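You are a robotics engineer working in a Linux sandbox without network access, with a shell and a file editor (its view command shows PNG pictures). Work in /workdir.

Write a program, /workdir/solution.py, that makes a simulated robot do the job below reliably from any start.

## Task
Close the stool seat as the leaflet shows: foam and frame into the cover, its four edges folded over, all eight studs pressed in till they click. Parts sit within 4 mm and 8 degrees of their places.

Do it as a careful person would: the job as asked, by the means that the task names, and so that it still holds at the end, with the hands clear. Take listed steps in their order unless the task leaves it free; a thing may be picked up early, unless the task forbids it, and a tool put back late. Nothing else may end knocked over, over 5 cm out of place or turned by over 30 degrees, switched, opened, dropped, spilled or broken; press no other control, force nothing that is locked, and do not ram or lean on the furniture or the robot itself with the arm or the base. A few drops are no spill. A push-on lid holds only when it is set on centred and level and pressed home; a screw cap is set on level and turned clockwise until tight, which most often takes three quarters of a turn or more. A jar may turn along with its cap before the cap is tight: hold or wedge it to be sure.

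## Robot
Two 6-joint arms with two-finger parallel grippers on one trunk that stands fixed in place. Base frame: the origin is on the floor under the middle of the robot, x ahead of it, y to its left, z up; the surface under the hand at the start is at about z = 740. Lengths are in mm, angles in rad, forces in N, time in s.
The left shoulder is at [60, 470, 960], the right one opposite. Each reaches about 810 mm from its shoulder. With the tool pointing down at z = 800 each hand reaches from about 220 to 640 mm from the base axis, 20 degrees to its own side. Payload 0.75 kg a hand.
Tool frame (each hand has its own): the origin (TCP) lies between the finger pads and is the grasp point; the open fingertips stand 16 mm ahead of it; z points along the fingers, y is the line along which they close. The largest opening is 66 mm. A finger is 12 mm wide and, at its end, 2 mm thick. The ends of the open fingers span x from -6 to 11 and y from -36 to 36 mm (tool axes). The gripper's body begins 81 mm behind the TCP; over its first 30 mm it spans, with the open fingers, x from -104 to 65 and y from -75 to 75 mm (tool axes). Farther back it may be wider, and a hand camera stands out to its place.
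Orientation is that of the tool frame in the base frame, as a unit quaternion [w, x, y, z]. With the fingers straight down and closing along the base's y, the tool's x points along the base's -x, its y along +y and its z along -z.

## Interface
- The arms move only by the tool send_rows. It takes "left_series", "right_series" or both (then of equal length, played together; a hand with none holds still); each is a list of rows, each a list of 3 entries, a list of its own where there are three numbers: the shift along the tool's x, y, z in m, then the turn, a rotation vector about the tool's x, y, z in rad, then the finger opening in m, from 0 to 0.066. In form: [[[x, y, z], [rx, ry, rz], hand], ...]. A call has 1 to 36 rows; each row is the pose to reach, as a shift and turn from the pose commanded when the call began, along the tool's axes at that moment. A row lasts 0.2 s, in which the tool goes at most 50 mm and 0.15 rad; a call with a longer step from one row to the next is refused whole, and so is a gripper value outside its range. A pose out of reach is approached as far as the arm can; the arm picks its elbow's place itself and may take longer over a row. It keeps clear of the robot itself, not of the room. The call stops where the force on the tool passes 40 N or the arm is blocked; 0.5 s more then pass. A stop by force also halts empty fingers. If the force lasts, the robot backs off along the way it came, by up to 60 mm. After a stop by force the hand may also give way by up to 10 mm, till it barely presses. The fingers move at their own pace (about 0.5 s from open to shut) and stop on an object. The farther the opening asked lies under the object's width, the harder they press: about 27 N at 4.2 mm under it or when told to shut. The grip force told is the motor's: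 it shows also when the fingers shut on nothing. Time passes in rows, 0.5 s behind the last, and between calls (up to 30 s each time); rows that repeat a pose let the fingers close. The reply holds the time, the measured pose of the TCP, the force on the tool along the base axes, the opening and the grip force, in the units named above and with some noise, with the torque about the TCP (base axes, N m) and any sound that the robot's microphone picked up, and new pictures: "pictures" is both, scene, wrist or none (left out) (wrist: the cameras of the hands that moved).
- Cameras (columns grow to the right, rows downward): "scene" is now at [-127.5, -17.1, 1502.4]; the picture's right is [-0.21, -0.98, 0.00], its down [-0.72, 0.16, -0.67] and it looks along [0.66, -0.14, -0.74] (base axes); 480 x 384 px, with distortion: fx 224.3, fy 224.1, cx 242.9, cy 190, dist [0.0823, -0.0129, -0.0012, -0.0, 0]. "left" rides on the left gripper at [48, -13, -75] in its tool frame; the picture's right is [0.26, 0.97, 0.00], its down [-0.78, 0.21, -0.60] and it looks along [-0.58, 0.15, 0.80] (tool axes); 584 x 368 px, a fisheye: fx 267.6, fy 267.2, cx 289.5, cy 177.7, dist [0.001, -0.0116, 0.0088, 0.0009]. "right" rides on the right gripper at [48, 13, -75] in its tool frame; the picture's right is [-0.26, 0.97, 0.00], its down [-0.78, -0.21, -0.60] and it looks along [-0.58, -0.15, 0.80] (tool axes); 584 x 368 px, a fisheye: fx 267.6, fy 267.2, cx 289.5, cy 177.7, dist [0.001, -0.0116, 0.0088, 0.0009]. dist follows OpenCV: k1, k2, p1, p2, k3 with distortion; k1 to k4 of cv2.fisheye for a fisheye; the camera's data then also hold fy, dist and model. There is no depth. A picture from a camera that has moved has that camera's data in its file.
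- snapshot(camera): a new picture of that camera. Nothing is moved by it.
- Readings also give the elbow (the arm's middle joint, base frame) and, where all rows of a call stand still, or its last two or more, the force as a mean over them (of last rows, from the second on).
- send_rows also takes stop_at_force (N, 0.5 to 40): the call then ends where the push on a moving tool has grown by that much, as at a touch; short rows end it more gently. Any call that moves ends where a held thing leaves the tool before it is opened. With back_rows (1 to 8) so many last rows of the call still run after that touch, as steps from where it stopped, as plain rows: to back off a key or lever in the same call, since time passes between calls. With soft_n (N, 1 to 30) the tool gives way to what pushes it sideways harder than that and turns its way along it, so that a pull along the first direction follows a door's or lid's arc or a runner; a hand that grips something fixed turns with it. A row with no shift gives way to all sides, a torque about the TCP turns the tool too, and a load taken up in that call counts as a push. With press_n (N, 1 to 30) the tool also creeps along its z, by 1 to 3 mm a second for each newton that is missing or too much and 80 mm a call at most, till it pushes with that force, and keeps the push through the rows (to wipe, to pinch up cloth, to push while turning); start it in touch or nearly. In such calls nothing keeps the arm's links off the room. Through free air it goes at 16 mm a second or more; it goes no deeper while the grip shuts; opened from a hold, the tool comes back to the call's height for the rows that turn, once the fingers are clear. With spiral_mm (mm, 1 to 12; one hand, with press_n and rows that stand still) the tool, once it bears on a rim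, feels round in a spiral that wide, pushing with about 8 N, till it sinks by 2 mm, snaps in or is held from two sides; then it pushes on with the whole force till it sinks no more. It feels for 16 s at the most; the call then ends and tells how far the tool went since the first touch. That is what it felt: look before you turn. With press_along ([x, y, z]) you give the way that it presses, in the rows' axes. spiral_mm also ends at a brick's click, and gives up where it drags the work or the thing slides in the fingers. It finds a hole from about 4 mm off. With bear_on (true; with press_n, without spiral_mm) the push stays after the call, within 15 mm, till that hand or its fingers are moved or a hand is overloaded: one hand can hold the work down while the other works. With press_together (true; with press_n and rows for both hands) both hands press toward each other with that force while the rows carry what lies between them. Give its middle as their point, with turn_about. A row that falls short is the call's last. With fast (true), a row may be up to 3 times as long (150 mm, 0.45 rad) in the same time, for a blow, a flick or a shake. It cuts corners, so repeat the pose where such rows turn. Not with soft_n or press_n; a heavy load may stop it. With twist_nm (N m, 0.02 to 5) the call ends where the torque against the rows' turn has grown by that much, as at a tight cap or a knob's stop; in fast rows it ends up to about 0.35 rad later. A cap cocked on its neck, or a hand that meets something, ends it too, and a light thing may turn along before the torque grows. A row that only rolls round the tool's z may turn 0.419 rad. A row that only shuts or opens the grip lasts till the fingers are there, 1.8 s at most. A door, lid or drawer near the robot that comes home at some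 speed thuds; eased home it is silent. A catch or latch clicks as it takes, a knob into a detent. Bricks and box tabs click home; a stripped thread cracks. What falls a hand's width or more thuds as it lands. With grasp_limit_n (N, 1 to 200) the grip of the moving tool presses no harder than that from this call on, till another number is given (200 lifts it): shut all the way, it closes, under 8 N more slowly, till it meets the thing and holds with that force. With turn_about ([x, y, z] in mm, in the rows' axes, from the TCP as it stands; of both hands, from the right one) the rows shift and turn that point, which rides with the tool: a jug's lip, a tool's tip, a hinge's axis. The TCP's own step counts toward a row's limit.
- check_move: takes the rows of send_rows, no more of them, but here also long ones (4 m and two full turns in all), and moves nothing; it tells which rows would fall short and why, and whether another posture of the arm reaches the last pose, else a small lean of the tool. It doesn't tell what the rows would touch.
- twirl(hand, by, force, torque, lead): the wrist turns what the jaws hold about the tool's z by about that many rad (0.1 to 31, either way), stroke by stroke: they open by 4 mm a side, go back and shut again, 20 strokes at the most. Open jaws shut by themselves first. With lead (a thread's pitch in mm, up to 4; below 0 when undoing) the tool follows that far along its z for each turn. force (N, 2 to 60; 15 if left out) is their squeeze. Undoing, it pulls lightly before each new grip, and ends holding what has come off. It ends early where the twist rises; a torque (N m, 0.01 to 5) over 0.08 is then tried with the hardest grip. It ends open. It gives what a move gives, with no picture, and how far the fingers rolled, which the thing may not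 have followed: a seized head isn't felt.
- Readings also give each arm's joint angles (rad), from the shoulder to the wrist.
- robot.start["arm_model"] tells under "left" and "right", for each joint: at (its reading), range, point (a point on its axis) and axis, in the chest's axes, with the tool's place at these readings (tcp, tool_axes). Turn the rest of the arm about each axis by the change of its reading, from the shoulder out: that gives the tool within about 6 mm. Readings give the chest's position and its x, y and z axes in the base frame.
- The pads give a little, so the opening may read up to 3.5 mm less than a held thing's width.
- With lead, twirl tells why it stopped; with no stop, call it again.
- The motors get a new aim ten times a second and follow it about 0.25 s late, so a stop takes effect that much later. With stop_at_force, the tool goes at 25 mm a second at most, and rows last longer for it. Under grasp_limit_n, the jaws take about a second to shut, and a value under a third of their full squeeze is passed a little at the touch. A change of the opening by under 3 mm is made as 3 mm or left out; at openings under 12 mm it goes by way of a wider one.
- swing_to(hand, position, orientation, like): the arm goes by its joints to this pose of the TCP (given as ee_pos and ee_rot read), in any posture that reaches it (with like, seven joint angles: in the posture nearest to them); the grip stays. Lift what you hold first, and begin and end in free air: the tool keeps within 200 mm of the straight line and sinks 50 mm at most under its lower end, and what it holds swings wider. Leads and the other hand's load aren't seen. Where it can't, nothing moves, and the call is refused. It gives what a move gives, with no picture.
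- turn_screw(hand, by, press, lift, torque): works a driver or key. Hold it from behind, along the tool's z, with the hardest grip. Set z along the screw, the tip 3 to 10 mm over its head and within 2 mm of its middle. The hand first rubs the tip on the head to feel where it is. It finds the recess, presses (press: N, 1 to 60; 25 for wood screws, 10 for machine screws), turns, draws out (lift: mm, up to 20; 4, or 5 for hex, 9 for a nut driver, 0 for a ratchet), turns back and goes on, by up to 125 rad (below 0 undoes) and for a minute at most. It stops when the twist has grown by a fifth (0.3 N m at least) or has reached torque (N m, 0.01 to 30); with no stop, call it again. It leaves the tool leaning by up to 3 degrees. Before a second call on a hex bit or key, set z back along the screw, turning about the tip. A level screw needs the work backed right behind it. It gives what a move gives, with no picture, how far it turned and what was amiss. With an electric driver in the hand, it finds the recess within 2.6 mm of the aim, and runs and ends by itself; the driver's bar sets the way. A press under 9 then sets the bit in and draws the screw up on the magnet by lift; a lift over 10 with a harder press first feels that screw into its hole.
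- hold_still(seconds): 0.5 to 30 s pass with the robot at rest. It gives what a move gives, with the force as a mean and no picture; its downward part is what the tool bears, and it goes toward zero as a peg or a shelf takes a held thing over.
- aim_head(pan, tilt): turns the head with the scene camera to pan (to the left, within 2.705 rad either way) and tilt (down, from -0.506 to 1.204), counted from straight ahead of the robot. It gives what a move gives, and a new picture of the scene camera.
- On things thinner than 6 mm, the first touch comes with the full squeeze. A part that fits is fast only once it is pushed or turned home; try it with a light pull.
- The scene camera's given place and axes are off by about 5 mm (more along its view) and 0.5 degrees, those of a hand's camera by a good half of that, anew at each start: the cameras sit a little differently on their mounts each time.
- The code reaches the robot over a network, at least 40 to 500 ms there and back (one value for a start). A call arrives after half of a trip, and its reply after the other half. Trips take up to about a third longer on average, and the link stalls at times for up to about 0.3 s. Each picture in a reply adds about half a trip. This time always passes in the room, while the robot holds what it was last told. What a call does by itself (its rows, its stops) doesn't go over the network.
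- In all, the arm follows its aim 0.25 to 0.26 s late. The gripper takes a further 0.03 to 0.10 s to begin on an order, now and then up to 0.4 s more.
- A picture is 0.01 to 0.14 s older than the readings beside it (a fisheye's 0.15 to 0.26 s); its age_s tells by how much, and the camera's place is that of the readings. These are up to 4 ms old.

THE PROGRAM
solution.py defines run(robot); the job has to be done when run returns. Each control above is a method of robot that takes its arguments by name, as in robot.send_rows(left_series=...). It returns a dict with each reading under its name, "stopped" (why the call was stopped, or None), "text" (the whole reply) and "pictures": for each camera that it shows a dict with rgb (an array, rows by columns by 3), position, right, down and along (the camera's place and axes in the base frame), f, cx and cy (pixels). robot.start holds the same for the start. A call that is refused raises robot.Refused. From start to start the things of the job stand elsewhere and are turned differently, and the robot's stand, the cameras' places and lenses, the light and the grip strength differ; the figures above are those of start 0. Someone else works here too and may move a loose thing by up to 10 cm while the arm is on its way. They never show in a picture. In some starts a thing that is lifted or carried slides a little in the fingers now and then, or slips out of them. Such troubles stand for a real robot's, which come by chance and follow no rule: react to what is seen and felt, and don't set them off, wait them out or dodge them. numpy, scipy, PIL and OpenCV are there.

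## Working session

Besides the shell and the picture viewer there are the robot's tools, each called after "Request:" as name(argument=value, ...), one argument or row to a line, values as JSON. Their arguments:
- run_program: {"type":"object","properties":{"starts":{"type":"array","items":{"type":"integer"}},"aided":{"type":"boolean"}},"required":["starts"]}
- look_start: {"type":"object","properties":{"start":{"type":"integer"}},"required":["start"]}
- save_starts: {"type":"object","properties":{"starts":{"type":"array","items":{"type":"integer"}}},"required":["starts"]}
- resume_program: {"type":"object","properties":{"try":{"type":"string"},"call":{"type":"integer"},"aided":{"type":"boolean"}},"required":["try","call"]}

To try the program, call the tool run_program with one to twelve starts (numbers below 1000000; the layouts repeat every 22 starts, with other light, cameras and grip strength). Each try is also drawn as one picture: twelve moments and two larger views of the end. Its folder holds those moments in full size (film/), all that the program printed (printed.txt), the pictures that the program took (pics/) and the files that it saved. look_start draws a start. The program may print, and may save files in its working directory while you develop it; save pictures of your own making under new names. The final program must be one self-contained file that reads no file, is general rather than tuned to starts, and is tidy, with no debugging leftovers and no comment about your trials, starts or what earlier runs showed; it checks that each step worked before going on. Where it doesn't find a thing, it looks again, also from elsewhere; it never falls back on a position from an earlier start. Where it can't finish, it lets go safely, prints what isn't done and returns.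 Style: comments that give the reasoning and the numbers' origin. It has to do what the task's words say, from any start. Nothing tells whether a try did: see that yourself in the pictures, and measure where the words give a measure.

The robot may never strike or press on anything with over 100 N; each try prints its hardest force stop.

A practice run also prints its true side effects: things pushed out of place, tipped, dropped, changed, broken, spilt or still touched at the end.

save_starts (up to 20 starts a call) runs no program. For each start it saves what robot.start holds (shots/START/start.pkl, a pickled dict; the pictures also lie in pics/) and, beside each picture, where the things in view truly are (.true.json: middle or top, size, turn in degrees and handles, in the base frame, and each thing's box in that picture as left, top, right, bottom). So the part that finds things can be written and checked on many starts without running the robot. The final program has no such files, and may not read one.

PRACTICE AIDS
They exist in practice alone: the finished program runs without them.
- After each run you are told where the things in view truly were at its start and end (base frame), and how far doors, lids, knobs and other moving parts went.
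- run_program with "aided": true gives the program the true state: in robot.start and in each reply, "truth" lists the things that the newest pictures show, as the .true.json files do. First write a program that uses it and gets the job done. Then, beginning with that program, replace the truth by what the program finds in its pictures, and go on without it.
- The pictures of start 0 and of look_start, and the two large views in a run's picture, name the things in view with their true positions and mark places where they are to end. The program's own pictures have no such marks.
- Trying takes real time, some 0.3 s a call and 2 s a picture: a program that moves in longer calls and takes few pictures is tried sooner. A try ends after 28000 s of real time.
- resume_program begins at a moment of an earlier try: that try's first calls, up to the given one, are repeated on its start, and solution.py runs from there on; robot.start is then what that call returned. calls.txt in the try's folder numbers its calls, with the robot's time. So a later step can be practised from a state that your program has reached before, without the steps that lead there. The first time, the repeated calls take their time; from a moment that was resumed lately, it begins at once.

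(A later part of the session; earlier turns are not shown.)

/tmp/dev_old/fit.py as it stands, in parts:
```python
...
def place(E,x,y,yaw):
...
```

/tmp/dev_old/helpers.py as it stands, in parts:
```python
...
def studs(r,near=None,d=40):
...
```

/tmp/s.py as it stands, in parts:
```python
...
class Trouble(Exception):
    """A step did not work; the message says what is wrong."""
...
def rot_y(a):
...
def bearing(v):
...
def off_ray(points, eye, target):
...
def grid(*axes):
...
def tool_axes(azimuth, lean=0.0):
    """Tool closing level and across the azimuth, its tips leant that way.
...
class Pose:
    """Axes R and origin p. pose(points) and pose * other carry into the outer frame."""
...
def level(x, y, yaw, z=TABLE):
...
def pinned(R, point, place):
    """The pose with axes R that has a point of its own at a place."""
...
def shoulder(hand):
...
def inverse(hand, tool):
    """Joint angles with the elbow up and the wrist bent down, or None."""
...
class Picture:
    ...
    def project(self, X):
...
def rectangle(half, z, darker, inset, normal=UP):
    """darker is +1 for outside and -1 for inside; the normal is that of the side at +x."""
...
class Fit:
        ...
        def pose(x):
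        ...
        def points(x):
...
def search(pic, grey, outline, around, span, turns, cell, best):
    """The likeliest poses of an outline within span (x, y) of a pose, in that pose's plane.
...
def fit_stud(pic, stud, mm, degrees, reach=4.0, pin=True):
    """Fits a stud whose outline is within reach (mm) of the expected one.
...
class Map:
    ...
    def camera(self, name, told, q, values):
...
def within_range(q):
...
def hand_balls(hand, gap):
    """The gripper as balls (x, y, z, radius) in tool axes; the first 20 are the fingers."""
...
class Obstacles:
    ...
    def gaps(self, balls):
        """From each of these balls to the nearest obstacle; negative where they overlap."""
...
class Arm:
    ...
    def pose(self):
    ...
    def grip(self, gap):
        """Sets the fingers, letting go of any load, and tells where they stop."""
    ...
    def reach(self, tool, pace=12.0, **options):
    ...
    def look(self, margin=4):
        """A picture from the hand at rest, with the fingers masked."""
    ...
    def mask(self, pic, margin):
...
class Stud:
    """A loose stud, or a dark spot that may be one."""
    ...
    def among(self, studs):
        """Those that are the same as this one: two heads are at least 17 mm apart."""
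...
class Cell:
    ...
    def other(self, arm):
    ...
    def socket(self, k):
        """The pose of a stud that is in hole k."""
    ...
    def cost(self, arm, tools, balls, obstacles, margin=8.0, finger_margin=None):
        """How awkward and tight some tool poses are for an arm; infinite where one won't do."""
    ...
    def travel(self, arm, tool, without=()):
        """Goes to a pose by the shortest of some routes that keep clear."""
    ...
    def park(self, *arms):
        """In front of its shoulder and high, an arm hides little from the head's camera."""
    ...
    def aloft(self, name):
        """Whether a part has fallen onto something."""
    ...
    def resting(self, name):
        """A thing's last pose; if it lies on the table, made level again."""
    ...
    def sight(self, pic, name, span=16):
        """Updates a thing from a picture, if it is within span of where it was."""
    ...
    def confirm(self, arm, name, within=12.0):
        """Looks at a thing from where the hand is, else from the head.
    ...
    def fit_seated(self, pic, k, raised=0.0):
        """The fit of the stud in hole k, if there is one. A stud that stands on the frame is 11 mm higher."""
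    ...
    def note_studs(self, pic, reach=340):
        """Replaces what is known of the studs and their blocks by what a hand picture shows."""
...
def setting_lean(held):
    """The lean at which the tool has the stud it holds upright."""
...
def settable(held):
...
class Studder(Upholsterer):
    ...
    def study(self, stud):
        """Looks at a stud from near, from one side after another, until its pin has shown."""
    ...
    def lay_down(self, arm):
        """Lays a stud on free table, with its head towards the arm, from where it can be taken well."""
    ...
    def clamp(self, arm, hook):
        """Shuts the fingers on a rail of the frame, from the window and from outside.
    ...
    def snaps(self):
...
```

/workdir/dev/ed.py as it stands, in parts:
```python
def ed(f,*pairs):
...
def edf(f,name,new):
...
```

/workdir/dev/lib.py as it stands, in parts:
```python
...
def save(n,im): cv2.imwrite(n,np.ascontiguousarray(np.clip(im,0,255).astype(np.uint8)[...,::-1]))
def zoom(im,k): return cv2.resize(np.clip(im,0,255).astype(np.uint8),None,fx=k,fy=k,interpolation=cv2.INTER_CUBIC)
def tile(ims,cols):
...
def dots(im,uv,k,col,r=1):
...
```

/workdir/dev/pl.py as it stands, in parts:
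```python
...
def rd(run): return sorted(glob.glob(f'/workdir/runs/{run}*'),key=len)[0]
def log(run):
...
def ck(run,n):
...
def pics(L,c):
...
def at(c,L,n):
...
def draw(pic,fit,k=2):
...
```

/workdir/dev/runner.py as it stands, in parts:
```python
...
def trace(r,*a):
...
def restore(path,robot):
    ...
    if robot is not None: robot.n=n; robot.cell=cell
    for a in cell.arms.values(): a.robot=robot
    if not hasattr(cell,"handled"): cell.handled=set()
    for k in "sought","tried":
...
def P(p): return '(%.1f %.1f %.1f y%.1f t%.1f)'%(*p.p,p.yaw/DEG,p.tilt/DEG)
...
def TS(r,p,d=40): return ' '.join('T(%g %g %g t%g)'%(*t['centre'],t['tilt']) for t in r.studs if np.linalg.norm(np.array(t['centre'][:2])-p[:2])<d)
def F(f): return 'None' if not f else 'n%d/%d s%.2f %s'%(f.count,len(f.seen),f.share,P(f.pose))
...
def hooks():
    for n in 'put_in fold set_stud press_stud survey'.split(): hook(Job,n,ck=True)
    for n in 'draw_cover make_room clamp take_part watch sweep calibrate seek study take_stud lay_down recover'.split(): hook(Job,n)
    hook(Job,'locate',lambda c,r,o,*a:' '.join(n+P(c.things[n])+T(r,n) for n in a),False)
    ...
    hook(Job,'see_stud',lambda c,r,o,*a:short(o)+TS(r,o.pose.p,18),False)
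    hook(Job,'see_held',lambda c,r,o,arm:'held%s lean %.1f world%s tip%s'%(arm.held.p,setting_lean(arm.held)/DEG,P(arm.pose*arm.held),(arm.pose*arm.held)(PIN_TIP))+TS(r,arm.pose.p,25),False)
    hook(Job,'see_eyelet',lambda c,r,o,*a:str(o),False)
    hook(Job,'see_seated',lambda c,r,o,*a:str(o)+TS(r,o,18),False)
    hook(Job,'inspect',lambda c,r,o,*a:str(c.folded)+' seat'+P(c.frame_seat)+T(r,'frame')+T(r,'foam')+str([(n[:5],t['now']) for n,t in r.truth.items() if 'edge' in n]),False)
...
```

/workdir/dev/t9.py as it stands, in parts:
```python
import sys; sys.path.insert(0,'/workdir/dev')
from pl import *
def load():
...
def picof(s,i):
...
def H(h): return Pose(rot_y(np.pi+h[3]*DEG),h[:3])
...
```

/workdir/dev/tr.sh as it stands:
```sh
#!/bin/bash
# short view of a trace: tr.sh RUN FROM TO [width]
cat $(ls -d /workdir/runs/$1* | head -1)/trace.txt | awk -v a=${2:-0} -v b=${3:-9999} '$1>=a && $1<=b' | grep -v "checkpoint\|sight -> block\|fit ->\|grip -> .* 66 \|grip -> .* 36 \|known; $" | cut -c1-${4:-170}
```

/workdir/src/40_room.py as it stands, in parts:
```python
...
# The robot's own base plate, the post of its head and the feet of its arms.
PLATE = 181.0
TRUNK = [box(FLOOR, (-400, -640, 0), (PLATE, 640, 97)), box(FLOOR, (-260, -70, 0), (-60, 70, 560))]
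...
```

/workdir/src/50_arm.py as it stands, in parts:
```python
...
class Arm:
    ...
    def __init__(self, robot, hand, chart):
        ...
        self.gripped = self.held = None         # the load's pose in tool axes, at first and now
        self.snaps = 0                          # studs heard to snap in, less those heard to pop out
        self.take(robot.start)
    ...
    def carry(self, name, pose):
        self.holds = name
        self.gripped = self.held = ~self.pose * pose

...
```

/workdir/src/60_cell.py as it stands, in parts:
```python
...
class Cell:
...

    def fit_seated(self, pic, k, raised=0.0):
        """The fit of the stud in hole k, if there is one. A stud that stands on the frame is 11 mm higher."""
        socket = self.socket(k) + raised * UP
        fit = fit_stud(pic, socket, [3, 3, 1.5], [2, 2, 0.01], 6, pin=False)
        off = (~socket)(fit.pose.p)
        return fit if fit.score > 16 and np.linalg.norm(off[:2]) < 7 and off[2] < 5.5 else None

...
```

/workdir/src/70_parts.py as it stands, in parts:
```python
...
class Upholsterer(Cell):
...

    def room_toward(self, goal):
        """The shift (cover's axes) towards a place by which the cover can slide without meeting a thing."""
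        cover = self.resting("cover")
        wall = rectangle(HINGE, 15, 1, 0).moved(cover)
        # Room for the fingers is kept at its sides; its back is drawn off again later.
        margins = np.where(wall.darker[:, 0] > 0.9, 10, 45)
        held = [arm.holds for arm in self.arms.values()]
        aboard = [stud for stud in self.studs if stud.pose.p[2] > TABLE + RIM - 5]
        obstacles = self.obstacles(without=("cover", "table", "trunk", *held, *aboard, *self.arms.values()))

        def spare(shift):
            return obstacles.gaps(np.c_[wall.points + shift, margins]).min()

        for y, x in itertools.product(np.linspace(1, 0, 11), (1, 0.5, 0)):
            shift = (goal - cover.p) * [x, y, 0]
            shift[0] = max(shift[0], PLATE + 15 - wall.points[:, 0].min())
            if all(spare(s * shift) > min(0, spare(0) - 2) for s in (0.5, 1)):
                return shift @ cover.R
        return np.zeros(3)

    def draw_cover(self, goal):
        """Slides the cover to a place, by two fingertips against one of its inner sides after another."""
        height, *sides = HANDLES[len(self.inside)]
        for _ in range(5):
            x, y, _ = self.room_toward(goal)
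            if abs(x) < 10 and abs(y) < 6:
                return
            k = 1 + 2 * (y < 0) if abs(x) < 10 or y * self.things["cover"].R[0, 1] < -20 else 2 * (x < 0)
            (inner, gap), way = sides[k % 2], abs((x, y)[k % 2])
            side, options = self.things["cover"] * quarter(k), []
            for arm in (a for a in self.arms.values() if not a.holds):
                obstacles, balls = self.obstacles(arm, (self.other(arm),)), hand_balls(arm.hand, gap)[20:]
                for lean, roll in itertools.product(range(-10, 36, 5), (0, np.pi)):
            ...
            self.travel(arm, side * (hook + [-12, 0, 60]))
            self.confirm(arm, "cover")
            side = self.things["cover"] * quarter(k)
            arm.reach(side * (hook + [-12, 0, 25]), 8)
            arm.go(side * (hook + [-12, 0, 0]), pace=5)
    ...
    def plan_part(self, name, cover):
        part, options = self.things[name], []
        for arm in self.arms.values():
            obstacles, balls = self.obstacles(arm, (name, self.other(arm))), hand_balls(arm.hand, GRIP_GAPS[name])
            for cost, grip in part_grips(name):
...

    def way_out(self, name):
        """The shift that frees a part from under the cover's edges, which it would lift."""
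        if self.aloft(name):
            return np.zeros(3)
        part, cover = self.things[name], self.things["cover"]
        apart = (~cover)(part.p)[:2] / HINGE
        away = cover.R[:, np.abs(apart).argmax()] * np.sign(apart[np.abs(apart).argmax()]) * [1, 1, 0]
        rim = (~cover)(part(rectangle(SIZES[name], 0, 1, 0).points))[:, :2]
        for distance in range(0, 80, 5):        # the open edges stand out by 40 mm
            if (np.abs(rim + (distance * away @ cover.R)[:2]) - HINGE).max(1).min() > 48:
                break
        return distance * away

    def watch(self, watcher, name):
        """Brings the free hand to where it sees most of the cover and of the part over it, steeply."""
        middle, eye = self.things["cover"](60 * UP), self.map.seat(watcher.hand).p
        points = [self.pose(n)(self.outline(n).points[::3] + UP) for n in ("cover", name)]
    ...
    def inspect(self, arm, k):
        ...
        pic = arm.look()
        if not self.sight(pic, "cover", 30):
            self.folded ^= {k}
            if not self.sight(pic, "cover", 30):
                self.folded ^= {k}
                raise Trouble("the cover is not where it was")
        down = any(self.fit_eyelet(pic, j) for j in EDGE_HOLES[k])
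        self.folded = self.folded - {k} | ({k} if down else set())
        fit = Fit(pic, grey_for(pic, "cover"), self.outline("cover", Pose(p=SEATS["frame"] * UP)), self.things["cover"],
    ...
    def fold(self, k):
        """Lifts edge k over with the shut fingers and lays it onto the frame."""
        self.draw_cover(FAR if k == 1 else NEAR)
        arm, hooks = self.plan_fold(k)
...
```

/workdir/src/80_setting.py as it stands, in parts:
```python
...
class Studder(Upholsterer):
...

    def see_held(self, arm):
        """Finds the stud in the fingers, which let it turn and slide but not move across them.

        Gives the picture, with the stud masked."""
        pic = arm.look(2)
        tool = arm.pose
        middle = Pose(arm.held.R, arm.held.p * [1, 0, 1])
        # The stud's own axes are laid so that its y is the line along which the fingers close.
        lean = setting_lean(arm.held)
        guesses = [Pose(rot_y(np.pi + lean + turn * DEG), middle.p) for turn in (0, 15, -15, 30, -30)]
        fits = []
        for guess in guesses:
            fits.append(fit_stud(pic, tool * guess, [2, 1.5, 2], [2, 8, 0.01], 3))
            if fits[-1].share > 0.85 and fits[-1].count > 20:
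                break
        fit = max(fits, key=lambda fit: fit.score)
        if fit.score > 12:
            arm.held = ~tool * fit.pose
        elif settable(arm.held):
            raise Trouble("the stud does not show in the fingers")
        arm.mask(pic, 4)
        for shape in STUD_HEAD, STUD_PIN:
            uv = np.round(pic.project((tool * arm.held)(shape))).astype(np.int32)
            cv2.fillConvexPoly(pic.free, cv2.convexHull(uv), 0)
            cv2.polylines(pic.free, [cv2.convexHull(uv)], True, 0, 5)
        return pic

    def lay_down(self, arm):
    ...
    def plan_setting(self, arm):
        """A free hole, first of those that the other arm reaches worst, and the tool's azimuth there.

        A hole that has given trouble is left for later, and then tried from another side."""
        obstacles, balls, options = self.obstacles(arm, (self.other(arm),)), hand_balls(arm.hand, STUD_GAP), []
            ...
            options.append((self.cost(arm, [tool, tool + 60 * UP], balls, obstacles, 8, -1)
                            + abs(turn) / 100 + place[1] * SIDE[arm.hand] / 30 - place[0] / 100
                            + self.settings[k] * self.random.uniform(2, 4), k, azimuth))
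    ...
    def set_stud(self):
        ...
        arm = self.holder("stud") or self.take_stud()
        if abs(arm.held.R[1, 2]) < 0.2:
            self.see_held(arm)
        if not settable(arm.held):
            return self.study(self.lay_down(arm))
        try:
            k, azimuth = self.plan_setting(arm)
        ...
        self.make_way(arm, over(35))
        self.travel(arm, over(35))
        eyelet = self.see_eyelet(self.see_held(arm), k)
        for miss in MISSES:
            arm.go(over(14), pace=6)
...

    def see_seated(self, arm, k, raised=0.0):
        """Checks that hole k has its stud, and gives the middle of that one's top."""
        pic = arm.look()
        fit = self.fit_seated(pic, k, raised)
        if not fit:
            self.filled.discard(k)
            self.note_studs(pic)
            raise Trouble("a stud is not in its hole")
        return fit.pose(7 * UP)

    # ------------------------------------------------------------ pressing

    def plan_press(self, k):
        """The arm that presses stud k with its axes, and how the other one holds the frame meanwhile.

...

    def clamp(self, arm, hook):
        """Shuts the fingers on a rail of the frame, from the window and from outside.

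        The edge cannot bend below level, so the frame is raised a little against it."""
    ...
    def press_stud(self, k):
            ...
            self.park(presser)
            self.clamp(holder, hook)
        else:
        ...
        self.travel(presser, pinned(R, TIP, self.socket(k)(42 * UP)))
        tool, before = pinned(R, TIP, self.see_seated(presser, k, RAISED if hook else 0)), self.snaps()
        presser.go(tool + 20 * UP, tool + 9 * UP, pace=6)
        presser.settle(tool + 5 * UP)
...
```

View /workdir/view/a.png

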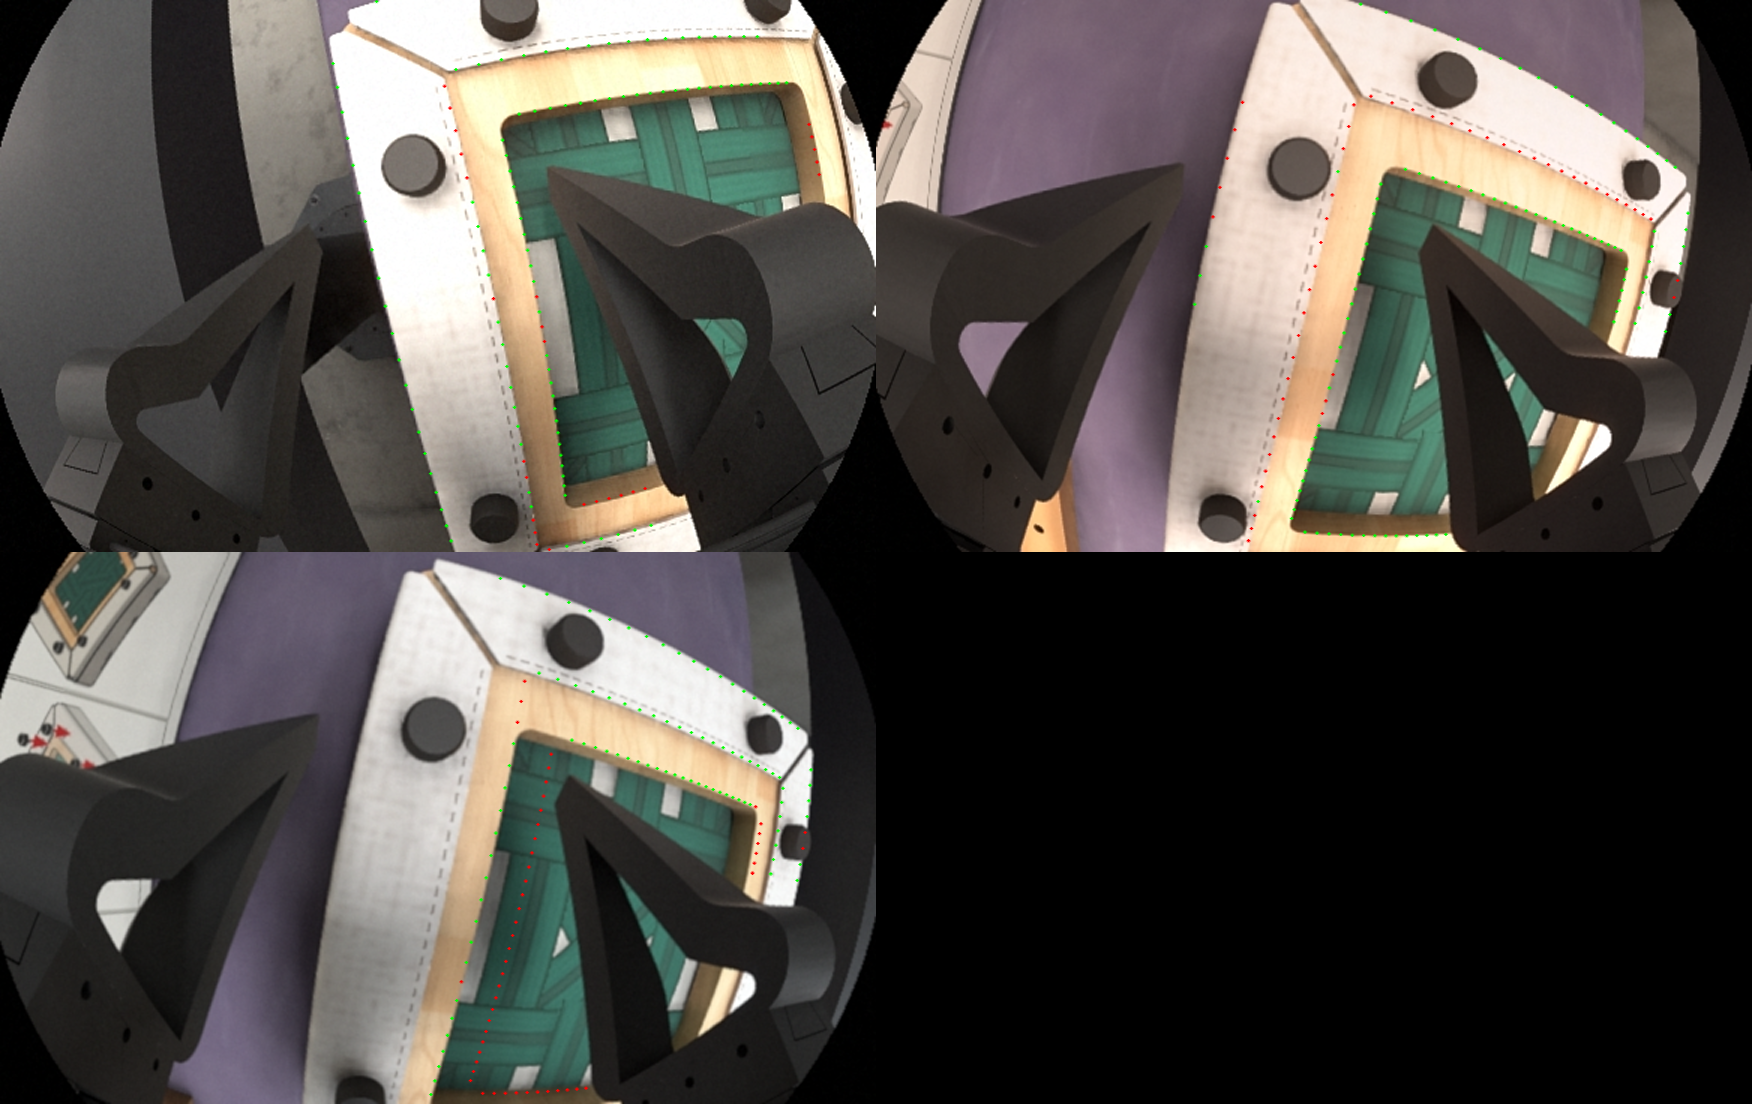

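```bash
cd /workdir; cat > /tmp/e.py <<'EOF'
import sys; sys.path.insert(0,'/workdir/dev')
from ed import *
edf('70','room_toward','''
    def room_toward(self, goal):
        """The shift (cover's axes) that slides the cover nearest to a place without its meeting a thing.

        Falling short in x counts threefold, since that decides what the arms can reach.
        A stud is pushed along only where the cover would else stay far off."""
        cover, wall = self.resting("cover"), rectangle(HINGE, 15, 1, 0).points
        margins = np.where(np.abs(wall[:, 1]) < 45, 45, 8)      # room for the fingers at the short edges
        wall = cover(wall)
        aboard = [stud for stud in self.studs if stud.pose.p[2] > TABLE + RIM - 5]
        skipped = ("cover", "table", "trunk", *aboard, *self.arms.values(), *(a.holds for a in self.arms.values()))
        firm, loose = (self.obstacles(without=skipped + more) for more in (("studs",), ()))

        def meets(obstacles, shift):
            corner = shift * ([1, 0, 0] if shift[0] < -20 else [0, 1, 0])       # as draw_cover goes
            spare = [obstacles.gaps(np.c_[wall + s, margins]).min()
                     for s in (0, corner / 2, corner, (corner + shift) / 2, shift)]
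            return min(spare) < min(0, spare[0] - 2)

        way, options = (goal - cover.p) * [1, 1, 0], []
        way[0] = max(way[0], PLATE + 15 - wall[:, 0].min())
        for x, y in grid(np.linspace(1, 0, 7) * way[0], np.r_[way[1] + np.arange(-40, 41, 10), np.linspace(0, way[1], 6)]):
            shift = np.array([x, y, 0])
            if not meets(firm, shift):
                options.append((np.abs(way - shift) @ [3, 1, 0] + 60 * meets(loose, shift), shift))
        return best(options, "the cover is hemmed in")[0] @ cover.R
''')
ed('70','''    def draw_cover(self, goal):
''','''    def draw_cover(self, goal, within=6):
''','''            if abs(x) < 10 and abs(y) < 6:
                return
            k = 1 + 2 * (y < 0) if abs(x) < 10 or''','''            if abs(x) < 15 and abs(y) < within:
                return
            k = 1 + 2 * (y < 0) if abs(x) < 15 or''',
'''self.draw_cover(FAR if k == 1 else NEAR)''','''self.draw_cover(*((FAR, 8) if k == 1 else (NEAR, 12)))''',
'''        for arm in self.arms.values():
            around = [self.obstacles(arm, (self.other(arm), *skip)) for skip in ((), ("cover",))]''','''        for arm in (a for a in self.arms.values() if not a.holds):
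            around = [self.obstacles(arm, (self.other(arm), *skip)) for skip in ((), ("cover",))]''')
ed('70','def draw_cover(self, goal, within=6):','def draw_cover(self, goal):','abs(y) < within:','abs(y) < 9:','self.draw_cover(*((FAR, 8) if k == 1 else (NEAR, 12)))','self.draw_cover(FAR if k == 1 else NEAR)')
edf('70','way_out','''
    def way_out(self, name):
        """The shift that frees a part from under the cover's edges and the base plate, which would catch it."""
        if self.aloft(name):
            return np.zeros(3)
        part, cover = self.things[name], self.things["cover"]
        apart = (~cover)(part.p)[:2] / HINGE
        away = cover.R[:, np.abs(apart).argmax()] * np.sign(apart[np.abs(apart).argmax()]) * [1, 1, 0]
        rim = part(rectangle(SIZES[name], 0, 1, 0).points)
        for distance in range(0, 80, 5):        # the open edges stand out by 40 mm
            shift = distance * away
            shift[0] = max(shift[0], PLATE + 18 - rim[:, 0].min())
            if (np.abs((~cover)(rim + shift)[:, :2]) - HINGE).max(1).min() > 48:
                break
        return shift
''')
ed('40','PLATE = 181.0','PLATE = 183.0')
ed('50','''        self.snaps = 0                          #''','''        self.trials = 0                         # how often this load has been started on its way
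        self.snaps = 0                          #''','''        self.holds = name
        self.gripped''','''        self.holds, self.trials = name, 0
        self.gripped''')
ed('60','''    def fit_seated(self, pic, k, raised=0.0):
        """The fit of the stud in hole k, if there is one. A stud that stands on the frame is 11 mm higher."""
''','''    def fit_seated(self, pic, k, raised=0.0, within=7):
        """The fit of the stud in hole k, if there is one. A stud that stands on the frame is 11 mm higher."""
''','np.linalg.norm(off[:2]) < 7 and','np.linalg.norm(off[:2]) < within and')
edf('80','see_held','''
    def see_held(self, arm):
        """Finds the stud in the fingers, which let it turn and slide but not move across them.

        Against the dark base plate it hardly shows; then what was seen before holds.
        Gives the picture, with the stud masked, and whether it showed."""
        pic = arm.look(2)
        tool, lean, fits = arm.pose, setting_lean(arm.held), []
        for turn in 0, 15, -15, 30, -30:
            # The stud's own axes are laid so that its y is the line along which the fingers close.
            guess = Pose(rot_y(np.pi + lean + turn * DEG), arm.held.p * [1, 0, 1])
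            fits.append(fit_stud(pic, tool * guess, [2, 1.5, 2], [2, 8, 0.01], 3))
            if fits[-1].share > 0.9 and fits[-1].count > 20:
                break
        fit = max(fits, key=lambda fit: fit.score)
        shown = fit.share > 0.78 and fit.score > 14
        if shown:       # its distance scatters by 1 mm, so that is averaged unless it has slid
            before = tool(arm.held.p)
            share = 0.5 * (off_ray(before, pic.camera.p, fit.pose.p) < 0.8)
            arm.held = ~tool * (fit.pose + share * (before - fit.pose.p))
        arm.mask(pic, 4)
        for shape in STUD_HEAD, STUD_PIN:
            uv = np.round(pic.project((tool * arm.held)(shape))).astype(np.int32)
            cv2.fillConvexPoly(pic.free, cv2.convexHull(uv), 0)
            cv2.polylines(pic.free, [cv2.convexHull(uv)], True, 0, 5)
        return pic, shown
''')
edf('80','see_eyelet','''
    def see_eyelet(self, arm, k):
        """Where the pin has to go: the frame's hole, as far as the eyelet over it allows."""
        pic, _ = self.see_held(arm)
        fit = self.fit_eyelet(pic, k)
        if not fit:
            self.note_studs(pic, 200)       # one may be in it, or lie on it
            if self.settings[k] > 1:
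                self.park(arm)
                self.smooth(self.other(arm), next(j for j in range(4) if k in EDGE_HOLES[j]))
            raise Trouble("an eyelet does not show")
        offset = self.things["cover"].R @ ((self.frame_seat(HOLES[k]) - HOLES[k]) * [1, 1, 0])
        return fit.pose.p + offset * min(1, 2 / (np.linalg.norm(offset) + 1e-9))
''')
ed('80','''        """A free hole, first of those that the other arm reaches worst, and the tool's azimuth there.

        A hole that has given trouble is left for later, and then tried from another side."""''','''        """A free hole, and the tool's azimuth there.

        First come those on the arm's own side, and of them those by the base plate, which leaves
        least choice. A hole that has given trouble is left for later, and then tried from another side."""''',
'- place[0] / 100','+ place[0] / 60',
'''        if abs(arm.held.R[1, 2]) < 0.2:
            self.see_held(arm)
        if not settable(arm.held):
            return self.study(self.lay_down(arm))
''','''        arm.trials += 1
        if abs(arm.held.R[1, 2]) < 0.2 and not self.see_held(arm)[1] and settable(arm.held) and arm.trials < 4:
            raise Trouble("the stud does not show in the fingers")
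        if not settable(arm.held) or arm.trials > 3:
            return self.study(self.lay_down(arm))
''','''        self.travel(arm, over(35))
        eyelet = self.see_eyelet(self.see_held(arm), k)
''','''        # From no flatter than this, the bright seat is behind the stud.
        steep = pinned(tool_axes(azimuth, min(setting_lean(arm.held), 32 * DEG)), arm.held(PIN_TIP), eyelet + 35 * UP)
        self.travel(arm, steep if within_range(inverse(arm.hand, steep)) else over(35))
        eyelet = self.see_eyelet(arm, k)
        arm.go(over(30))
''','''            eyelet = self.see_eyelet(self.see_held(arm), k)
''','''            eyelet = self.see_eyelet(arm, k)
''')
edf('80','see_seated','''
    def see_seated(self, arm, k, raised=0.0):
        """Checks that hole k has its stud, and gives that one's pose. If not, it is to be looked for there."""
        pic = arm.look()
        fit = self.fit_seated(pic, k, raised, 11)       # a press can have shifted the seat
        if not fit:
            self.filled.discard(k)
            self.note_studs(pic)
            missing = Stud(self.socket(k), False)
            if k not in self.filled and not missing.among(self.studs):
                self.studs.append(missing)
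            raise Trouble("a stud is not in its hole")
        return fit.pose
''')
ed('80','''    def clamp(self, arm, hook):
        """Shuts the fingers on a rail of the frame, from the window and from outside.
''','''    def clamp(self, arm, hook, k):
        """Shuts the fingers on the frame's rail beside stud k, from the window and from outside.
''','''        self.confirm(arm, "cover")
        tool = self.things["cover"] * hook
''','''        self.things["cover"] += (self.see_seated(arm, k).p - self.socket(k).p) * [1, 1, 0]
        tool = self.things["cover"] * hook
''','self.clamp(holder, hook)','self.clamp(holder, hook, k)',
'''        tool, before = pinned(R, TIP, self.see_seated(presser, k, RAISED if hook else 0)), self.snaps()
''','''        stud = self.see_seated(presser, k, RAISED if hook else 0)
        self.things["cover"] += (stud.p - self.socket(k).p) * [1, 1, 0]
        tool, before = pinned(R, TIP, stud(7 * UP)), self.snaps()
''')
s=open('/workdir/src/70_parts.py').read().rstrip('\n')+'''

    def smooth(self, arm, k):
        """Presses edge k down again in its middle: a pin that is drawn back can take it along."""
        spot = self.things["cover"](HOLES[list(EDGE_HOLES[k])].mean(0) + SEAT_TOP * UP)
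        obstacles, balls = self.obstacles(arm), hand_balls(arm.hand, 0)
        tools = [pinned(tool_axes(bearing(spot - shoulder(arm.hand)), lean * DEG), TIP, spot) for lean in range(0, 41, 10)]
        tool, = best([(self.cost(arm, [tool + 5 * UP, tool + 50 * UP], balls, obstacles, 5, 0), tool) for tool in tools],
                     "an edge is out of reach")
        arm.grip(0)
        self.travel(arm, tool + 50 * UP)
        arm.go(tool + 12 * UP, pace=6)
        arm.go(tool + -3 * UP, pace=3, free=False)
        arm.go(tool + 50 * UP, pace=10, free=False)
        if not self.inspect(arm, k):
            self.fold(k)
'''
open('/workdir/src/70_parts.py','w').write(s)
EOF
python3 /tmp/e.py; python3 - <<'EOF'
s=open('/workdir/dev/runner.py').read()
s=s.replace("lambda c,r,o,*a:str(o)+TS(r,o,18),False)","lambda c,r,o,*a:P(o)+TS(r,o.p,18),False)").replace("lambda c,r,o,arm:'held%s lean %.1f world%s tip%s'%(arm.held.p,setting_lean(arm.held)/DEG,","lambda c,r,o,arm:'held%s lean %.1f %s world%s tip%s'%(arm.held.p,setting_lean(arm.held)/DEG,o[1],").replace("'draw_cover make_room","'smooth draw_cover make_room")
s=s.replace("    for a in cell.arms.values(): a.robot=robot\n    if not","    for a in cell.arms.values(): a.robot=robot; a.trials=getattr(a,'trials',0)\n    if not")
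open('/workdir/dev/runner.py','w').write(s)
EOF
cat > /tmp/v.py <<'EOF'
import sys,time; sys.path.insert(0,'/workdir/dev')
from t9 import *
S=[]
for s in load():
    c=s['cell']; out=[]
    for i in range(len(s['E'])):
        c,a,p=picof(s,i)
        if i==0: a.held=H(s['H'][0][1]); a.holds='stud'
        a.look=lambda m,p=p:p
        _,sh=c.see_held(a); out.append((sh,*a.held.p,setting_lean(a.held)/DEG))
    S.append(out)
    if not all(o[0] for o in out) or np.ptp([o[3] for o in out])>1.8: print(s['run'],s['n'],' '.join('%s%.1f,%.1f/%.0f'%('' if o[0] else '?',o[1],o[3],o[4]) for o in out))
print(len(S),sum(not o[0][0] for o in S))
EOF
python3 /tmp/v.py
```

```text
057_start10 201 ?3.9,11.5/24 3.9,11.6/26 4.1,11.1/26
057_start10 268 2.9,11.7/26 ?2.9,11.7/26 3.1,11.5/25
057_start11 344 ?4.5,12.4/25 4.9,11.6/25 5.1,11.2/25 5.3,10.9/24
057_start17 290 4.2,11.8/25 4.4,13.7/26 4.5,13.6/27
057_start17 545 3.0,12.2/56 ?3.0,12.2/56 2.6,13.8/58
057_start19 322 3.7,11.2/25 3.4,11.8/25 ?3.4,11.8/25
057_start19 353 2.9,12.4/25 ?2.9,12.4/25 ?2.9,12.4/25
057_start19 554 ?4.0,11.1/47 ?4.0,11.1/47 ?4.0,11.1/47
057_start2 494 3.5,10.9/35 5.3,12.9/35 5.2,13.3/35
057_start7 484 1.7,13.5/57 ?1.7,13.5/57
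057_start7 502 0.9,15.1/58 1.4,13.9/56 1.6,13.2/54
058_start1 504 4.8,12.6/51 ?4.8,12.6/51 ?4.8,12.6/51 ?4.8,12.6/51 ?4.8,12.6/51
058_start1 557 4.5,12.8/54 ?4.5,12.8/54
058_start1 564 4.8,12.1/54 ?4.8,12.1/54
058_start1 571 7.0,13.9/54 ?7.0,13.9/54 ?7.0,13.9/54 ?7.0,13.9/54
058_start11 450 2.9,13.2/56 ?2.9,13.2/56 2.9,13.8/58
058_start12 461 4.5,11.2/41 ?4.5,11.2/41 4.7,10.8/40
058_start12 535 4.4,13.3/46 ?4.4,13.3/46 4.4,13.2/46 ?4.4,13.2/46
058_start16 484 2.8,11.8/55 ?2.8,11.8/55 ?2.8,11.8/55
058_start5 477 2.0,12.0/56 ?2.0,12.0/56 ?2.0,12.0/56 1.5,13.5/58 1.1,14.5/58
058_start5 530 1.8,12.0/54 ?1.8,12.0/54
058_start5 537 2.0,11.4/55 ?2.0,11.4/55
058_start5 544 2.2,11.3/55 ?2.2,11.3/55
058_start5 551 3.3,12.2/54 ?3.3,12.2/54
058_start5 565 3.3,12.2/54 ?3.3,12.2/54
058_start5 572 3.4,12.2/54 ?3.4,12.2/54
058_start5 586 3.2,12.5/55 ?3.2,12.5/55
058_start5 593 3.5,11.9/55 ?3.5,11.9/55
058_start5 600 3.8,13.8/54 ?3.8,13.8/54
058_start6 441 2.7,13.3/55 2.6,16.1/58 2.4,16.8/58 2.4,16.2/60
058_start8 238 ?3.9,11.6/30 4.1,11.4/30 4.3,11.1/31
165 4
```

```bash
cd /workdir; cat > /tmp/e.py <<'EOF'
import sys; sys.path.insert(0,'/workdir/dev')
from ed import *
ed('80','''        shown = fit.share > 0.78 and fit.score > 14
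        if shown:       # its''','''        if fit.share > 0.78 and fit.score > 14:     # its''','''        return pic, shown''','''        return pic, fit.score > 10''')
EOF
python3 /tmp/e.py; dev/tr.sh 058_start8 160 186 250;  dev/tr.sh 058_start12 128 142 200; cat > /tmp/v.py <<'EOF'
import sys; sys.path.insert(0,'/workdir/dev')
from pl import *
ims=[]
for run,n in (('058_start8',174),('058_start16',174),('058_start12',135)):
    L=[e for e in log(run) if e['n']<=n]
    c=ck(run,n); at(c,L,n); p=pics(L[-1:],c)[n]; im=zoom(p.rgb,1.5)
    if n==174:
        k=[int(l.split()[2]) for l in open(rd(run)+'/trace.txt') if l[5:].startswith('fold') and int(l[:4])<n][-1]
        c.folded.add(k); f=c.sight(p,'cover',30); print(k,F(f)); im=draw(p,f,1.5)
        for j in EDGE_HOLES[k]: dots(im,p.project(c.eyelet(j)(EYELET.points[::8])),1.5,(0,0,255))
    ims.append(im)
save('/workdir/view/a.png',tile(ims,2))
EOF
python3 /tmp/v.py
```

```text
 162     locate -> cover(405.5 -2.3 740.4 y89.3 t0.0)T(412 -2 764 y-91 t0)
 164     sight -> cover n234/374 s0.91 (404.2 -2.7 741.8 y89.4 t0.7)T(412 -2 764 y-91 t0)
 164   inspect -> set() seat(1.8 1.2 44.0 y-0.0 t0.0)T(411 -1 794 y89 t0)T(413 -4 764 y-91 t0)[('right', 132.4), ('front', 132.4), ('back ', 132.4), ('left ', 132.4)]
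 165   grip -> right 0 0.0 at [446.67 -74.52 965.71] F[-9.9 -8.3 -2.4]
 170   !! heard thud stopped None fold
 174     sight -> cover n236/383 s0.90 (405.8 -2.5 741.3 y89.5 t0.2)T(412 -2 764 y-91 t0)
 174   inspect -> set() seat(1.4 0.7 44.0 y0.0 t0.0)T(411 -1 794 y89 t0)T(413 -4 764 y-91 t0)[('right', 132.5), ('front', -0.0), ('back ', 132.5), ('left ', 132.5)]
 174 TROUBLE in fold the edge has not stayed down
 174 recover
 178   locate -> cover(406.9 -2.5 740.2 y89.2 t0.0)T(412 -2 764 y-91 t0)
 178 fold 1
 178   draw_cover [406.   0. 740.]
 180     sight -> cover n216/374 s0.84 (404.7 -2.6 740.7 y89.5 t0.0)T(412 -2 764 y-91 t0)
 180   inspect -> {1} seat(1.8 0.8 44.0 y-0.1 t0.0)T(411 -1 794 y89 t0)T(413 -4 764 y-91 t0)[('right', 132.5), ('front', -0.0), ('back ', 132.5), ('left ', 132.5)]
 180 fold 3
 180   draw_cover [367.   0. 740.]
 182     sight -> cover n189/383 s0.83 (404.8 -1.7 739.9 y89.5 t0.2)T(412 -2 764 y-91 t0)
 129     grip -> right 0 49.2 at [ 390.29 -478.9   746.95] F[-3.9  2.   5.5]
 132   watch left frame
 135     sight -> cover NoneT(408 -25 764 y99 t0)
 135   TROUBLE in see_load the cover is not where it was
 135 recover
 141   locate -> cover(402.7 -24.0 740.1 y98.8 t0.0)T(408 -25 764 y99 t0)
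 141 put_in frame
 142   watch left frame
1 n209/383 s0.80 (405.4 -1.9 741.0 y89.4 t0.3)
1 n220/383 s0.86 (408.1 -0.8 742.0 y89.7 t0.9)
```

View /workdir/view/a.png

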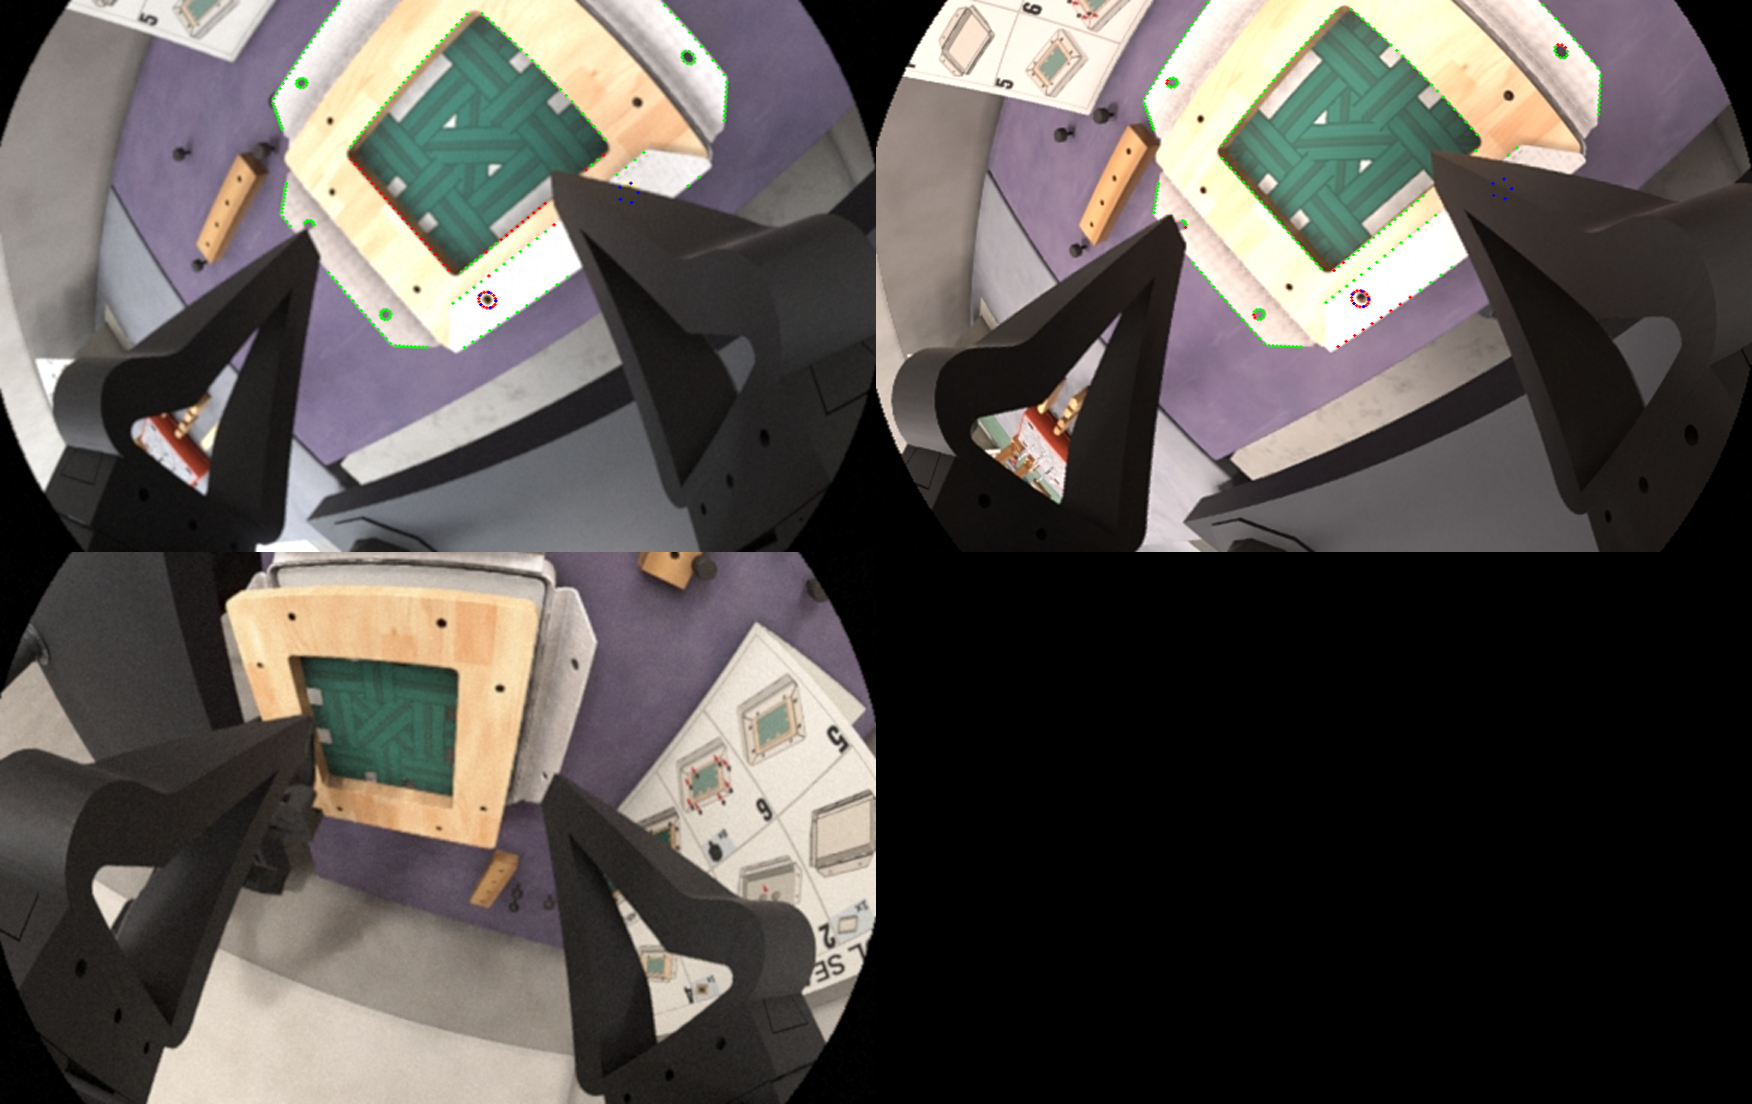

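```bash
cd /workdir; cat > /tmp/e.py <<'EOF'
import sys; sys.path.insert(0,'/workdir/dev')
from ed import *
ed('70','''        if not self.sight(pic, "cover", 30):
            self.folded ^= {k}
            if not self.sight(pic, "cover", 30):
                self.folded ^= {k}
                raise Trouble("the cover is not where it was")
        down = any(self.fit_eyelet(pic, j) for j in EDGE_HOLES[k])
''','''        for _ in range(2):      # as the edge is thought to lie, else the other way
            fit = self.sight(pic, "cover", 30)
            if fit:
                break
            self.folded ^= {k}
        else:
            raise Trouble("the cover is not where it was")
        down = (k in self.folded and fit.good[fit.part == k].sum() > max(20, 0.5 * fit.seen[fit.part == k].sum())
                or any(self.fit_eyelet(pic, j) for j in EDGE_HOLES[k]))
''')
EOF
python3 /tmp/e.py; cat > /tmp/v.py <<'EOF'
import sys,re,time; sys.path.insert(0,'/workdir/dev')
from pl import *
for run in '058_start8 058_start16 058_start0 058_start1 058_start12'.split():
    T_=[l for l in open(rd(run)+'/trace.txt')]
    ns=[int(l[:4]) for l in T_ if 'inspect ->' in l]
    L=[e for e in log(run) if e['n']<=max(ns)]; out=[]
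    for n in ns:
        c=ck(run,n); at(c,L,n); p=pics([e for e in L if e['n']==n],c)[n]
        k=[int(l.split()[2]) for l in T_ if l[5:].startswith('fold') and int(l[:4])<n][-1]
        l=[l for l in T_ if 'sight -> cover' in l and int(l[:4])==n][-1]; v=re.search(r'\((\S+) (\S+) \S+ y(\S+)',l); c.things['cover']=level(float(v[1]),float(v[2]),float(v[3])*DEG)
        c.folded.add(k); f=c.sight(p,'cover',30)
        out.append('%d:%s'%(k,'%d/%d'%(f.good[f.part==k].sum(),f.seen[f.part==k].sum()) if f else None))
    print(run,*out)
c=ck('058_start13',138); t=time.time(); print(c.room_toward(FAR),time.time()-t)
EOF
python3 /tmp/v.py
```

```text
058_start8 1:5/43 1:30/48 1:27/43 3:8/80 3:66/80 0:5/69 0:53/70 2:3/68 2:70/71
058_start16 1:0/41 1:21/46 1:46/47 3:None 3:63/80 0:22/72 0:41/70 2:7/71 2:74/74
058_start0 1:15/46 1:42/48 3:None 3:70/78 0:1/70 0:56/70 2:12/74 2:50/63
058_start1 1:15/44 1:43/44 3:None 3:79/79 0:19/70 0:54/69 2:9/73 2:65/69
058_start12 1:4/59 1:43/43 3:None 3:58/59 0:4/70 0:59/70 2:5/70 2:68/74
[  1.64 -43.37   0.  ] 0.1872117519378662
```

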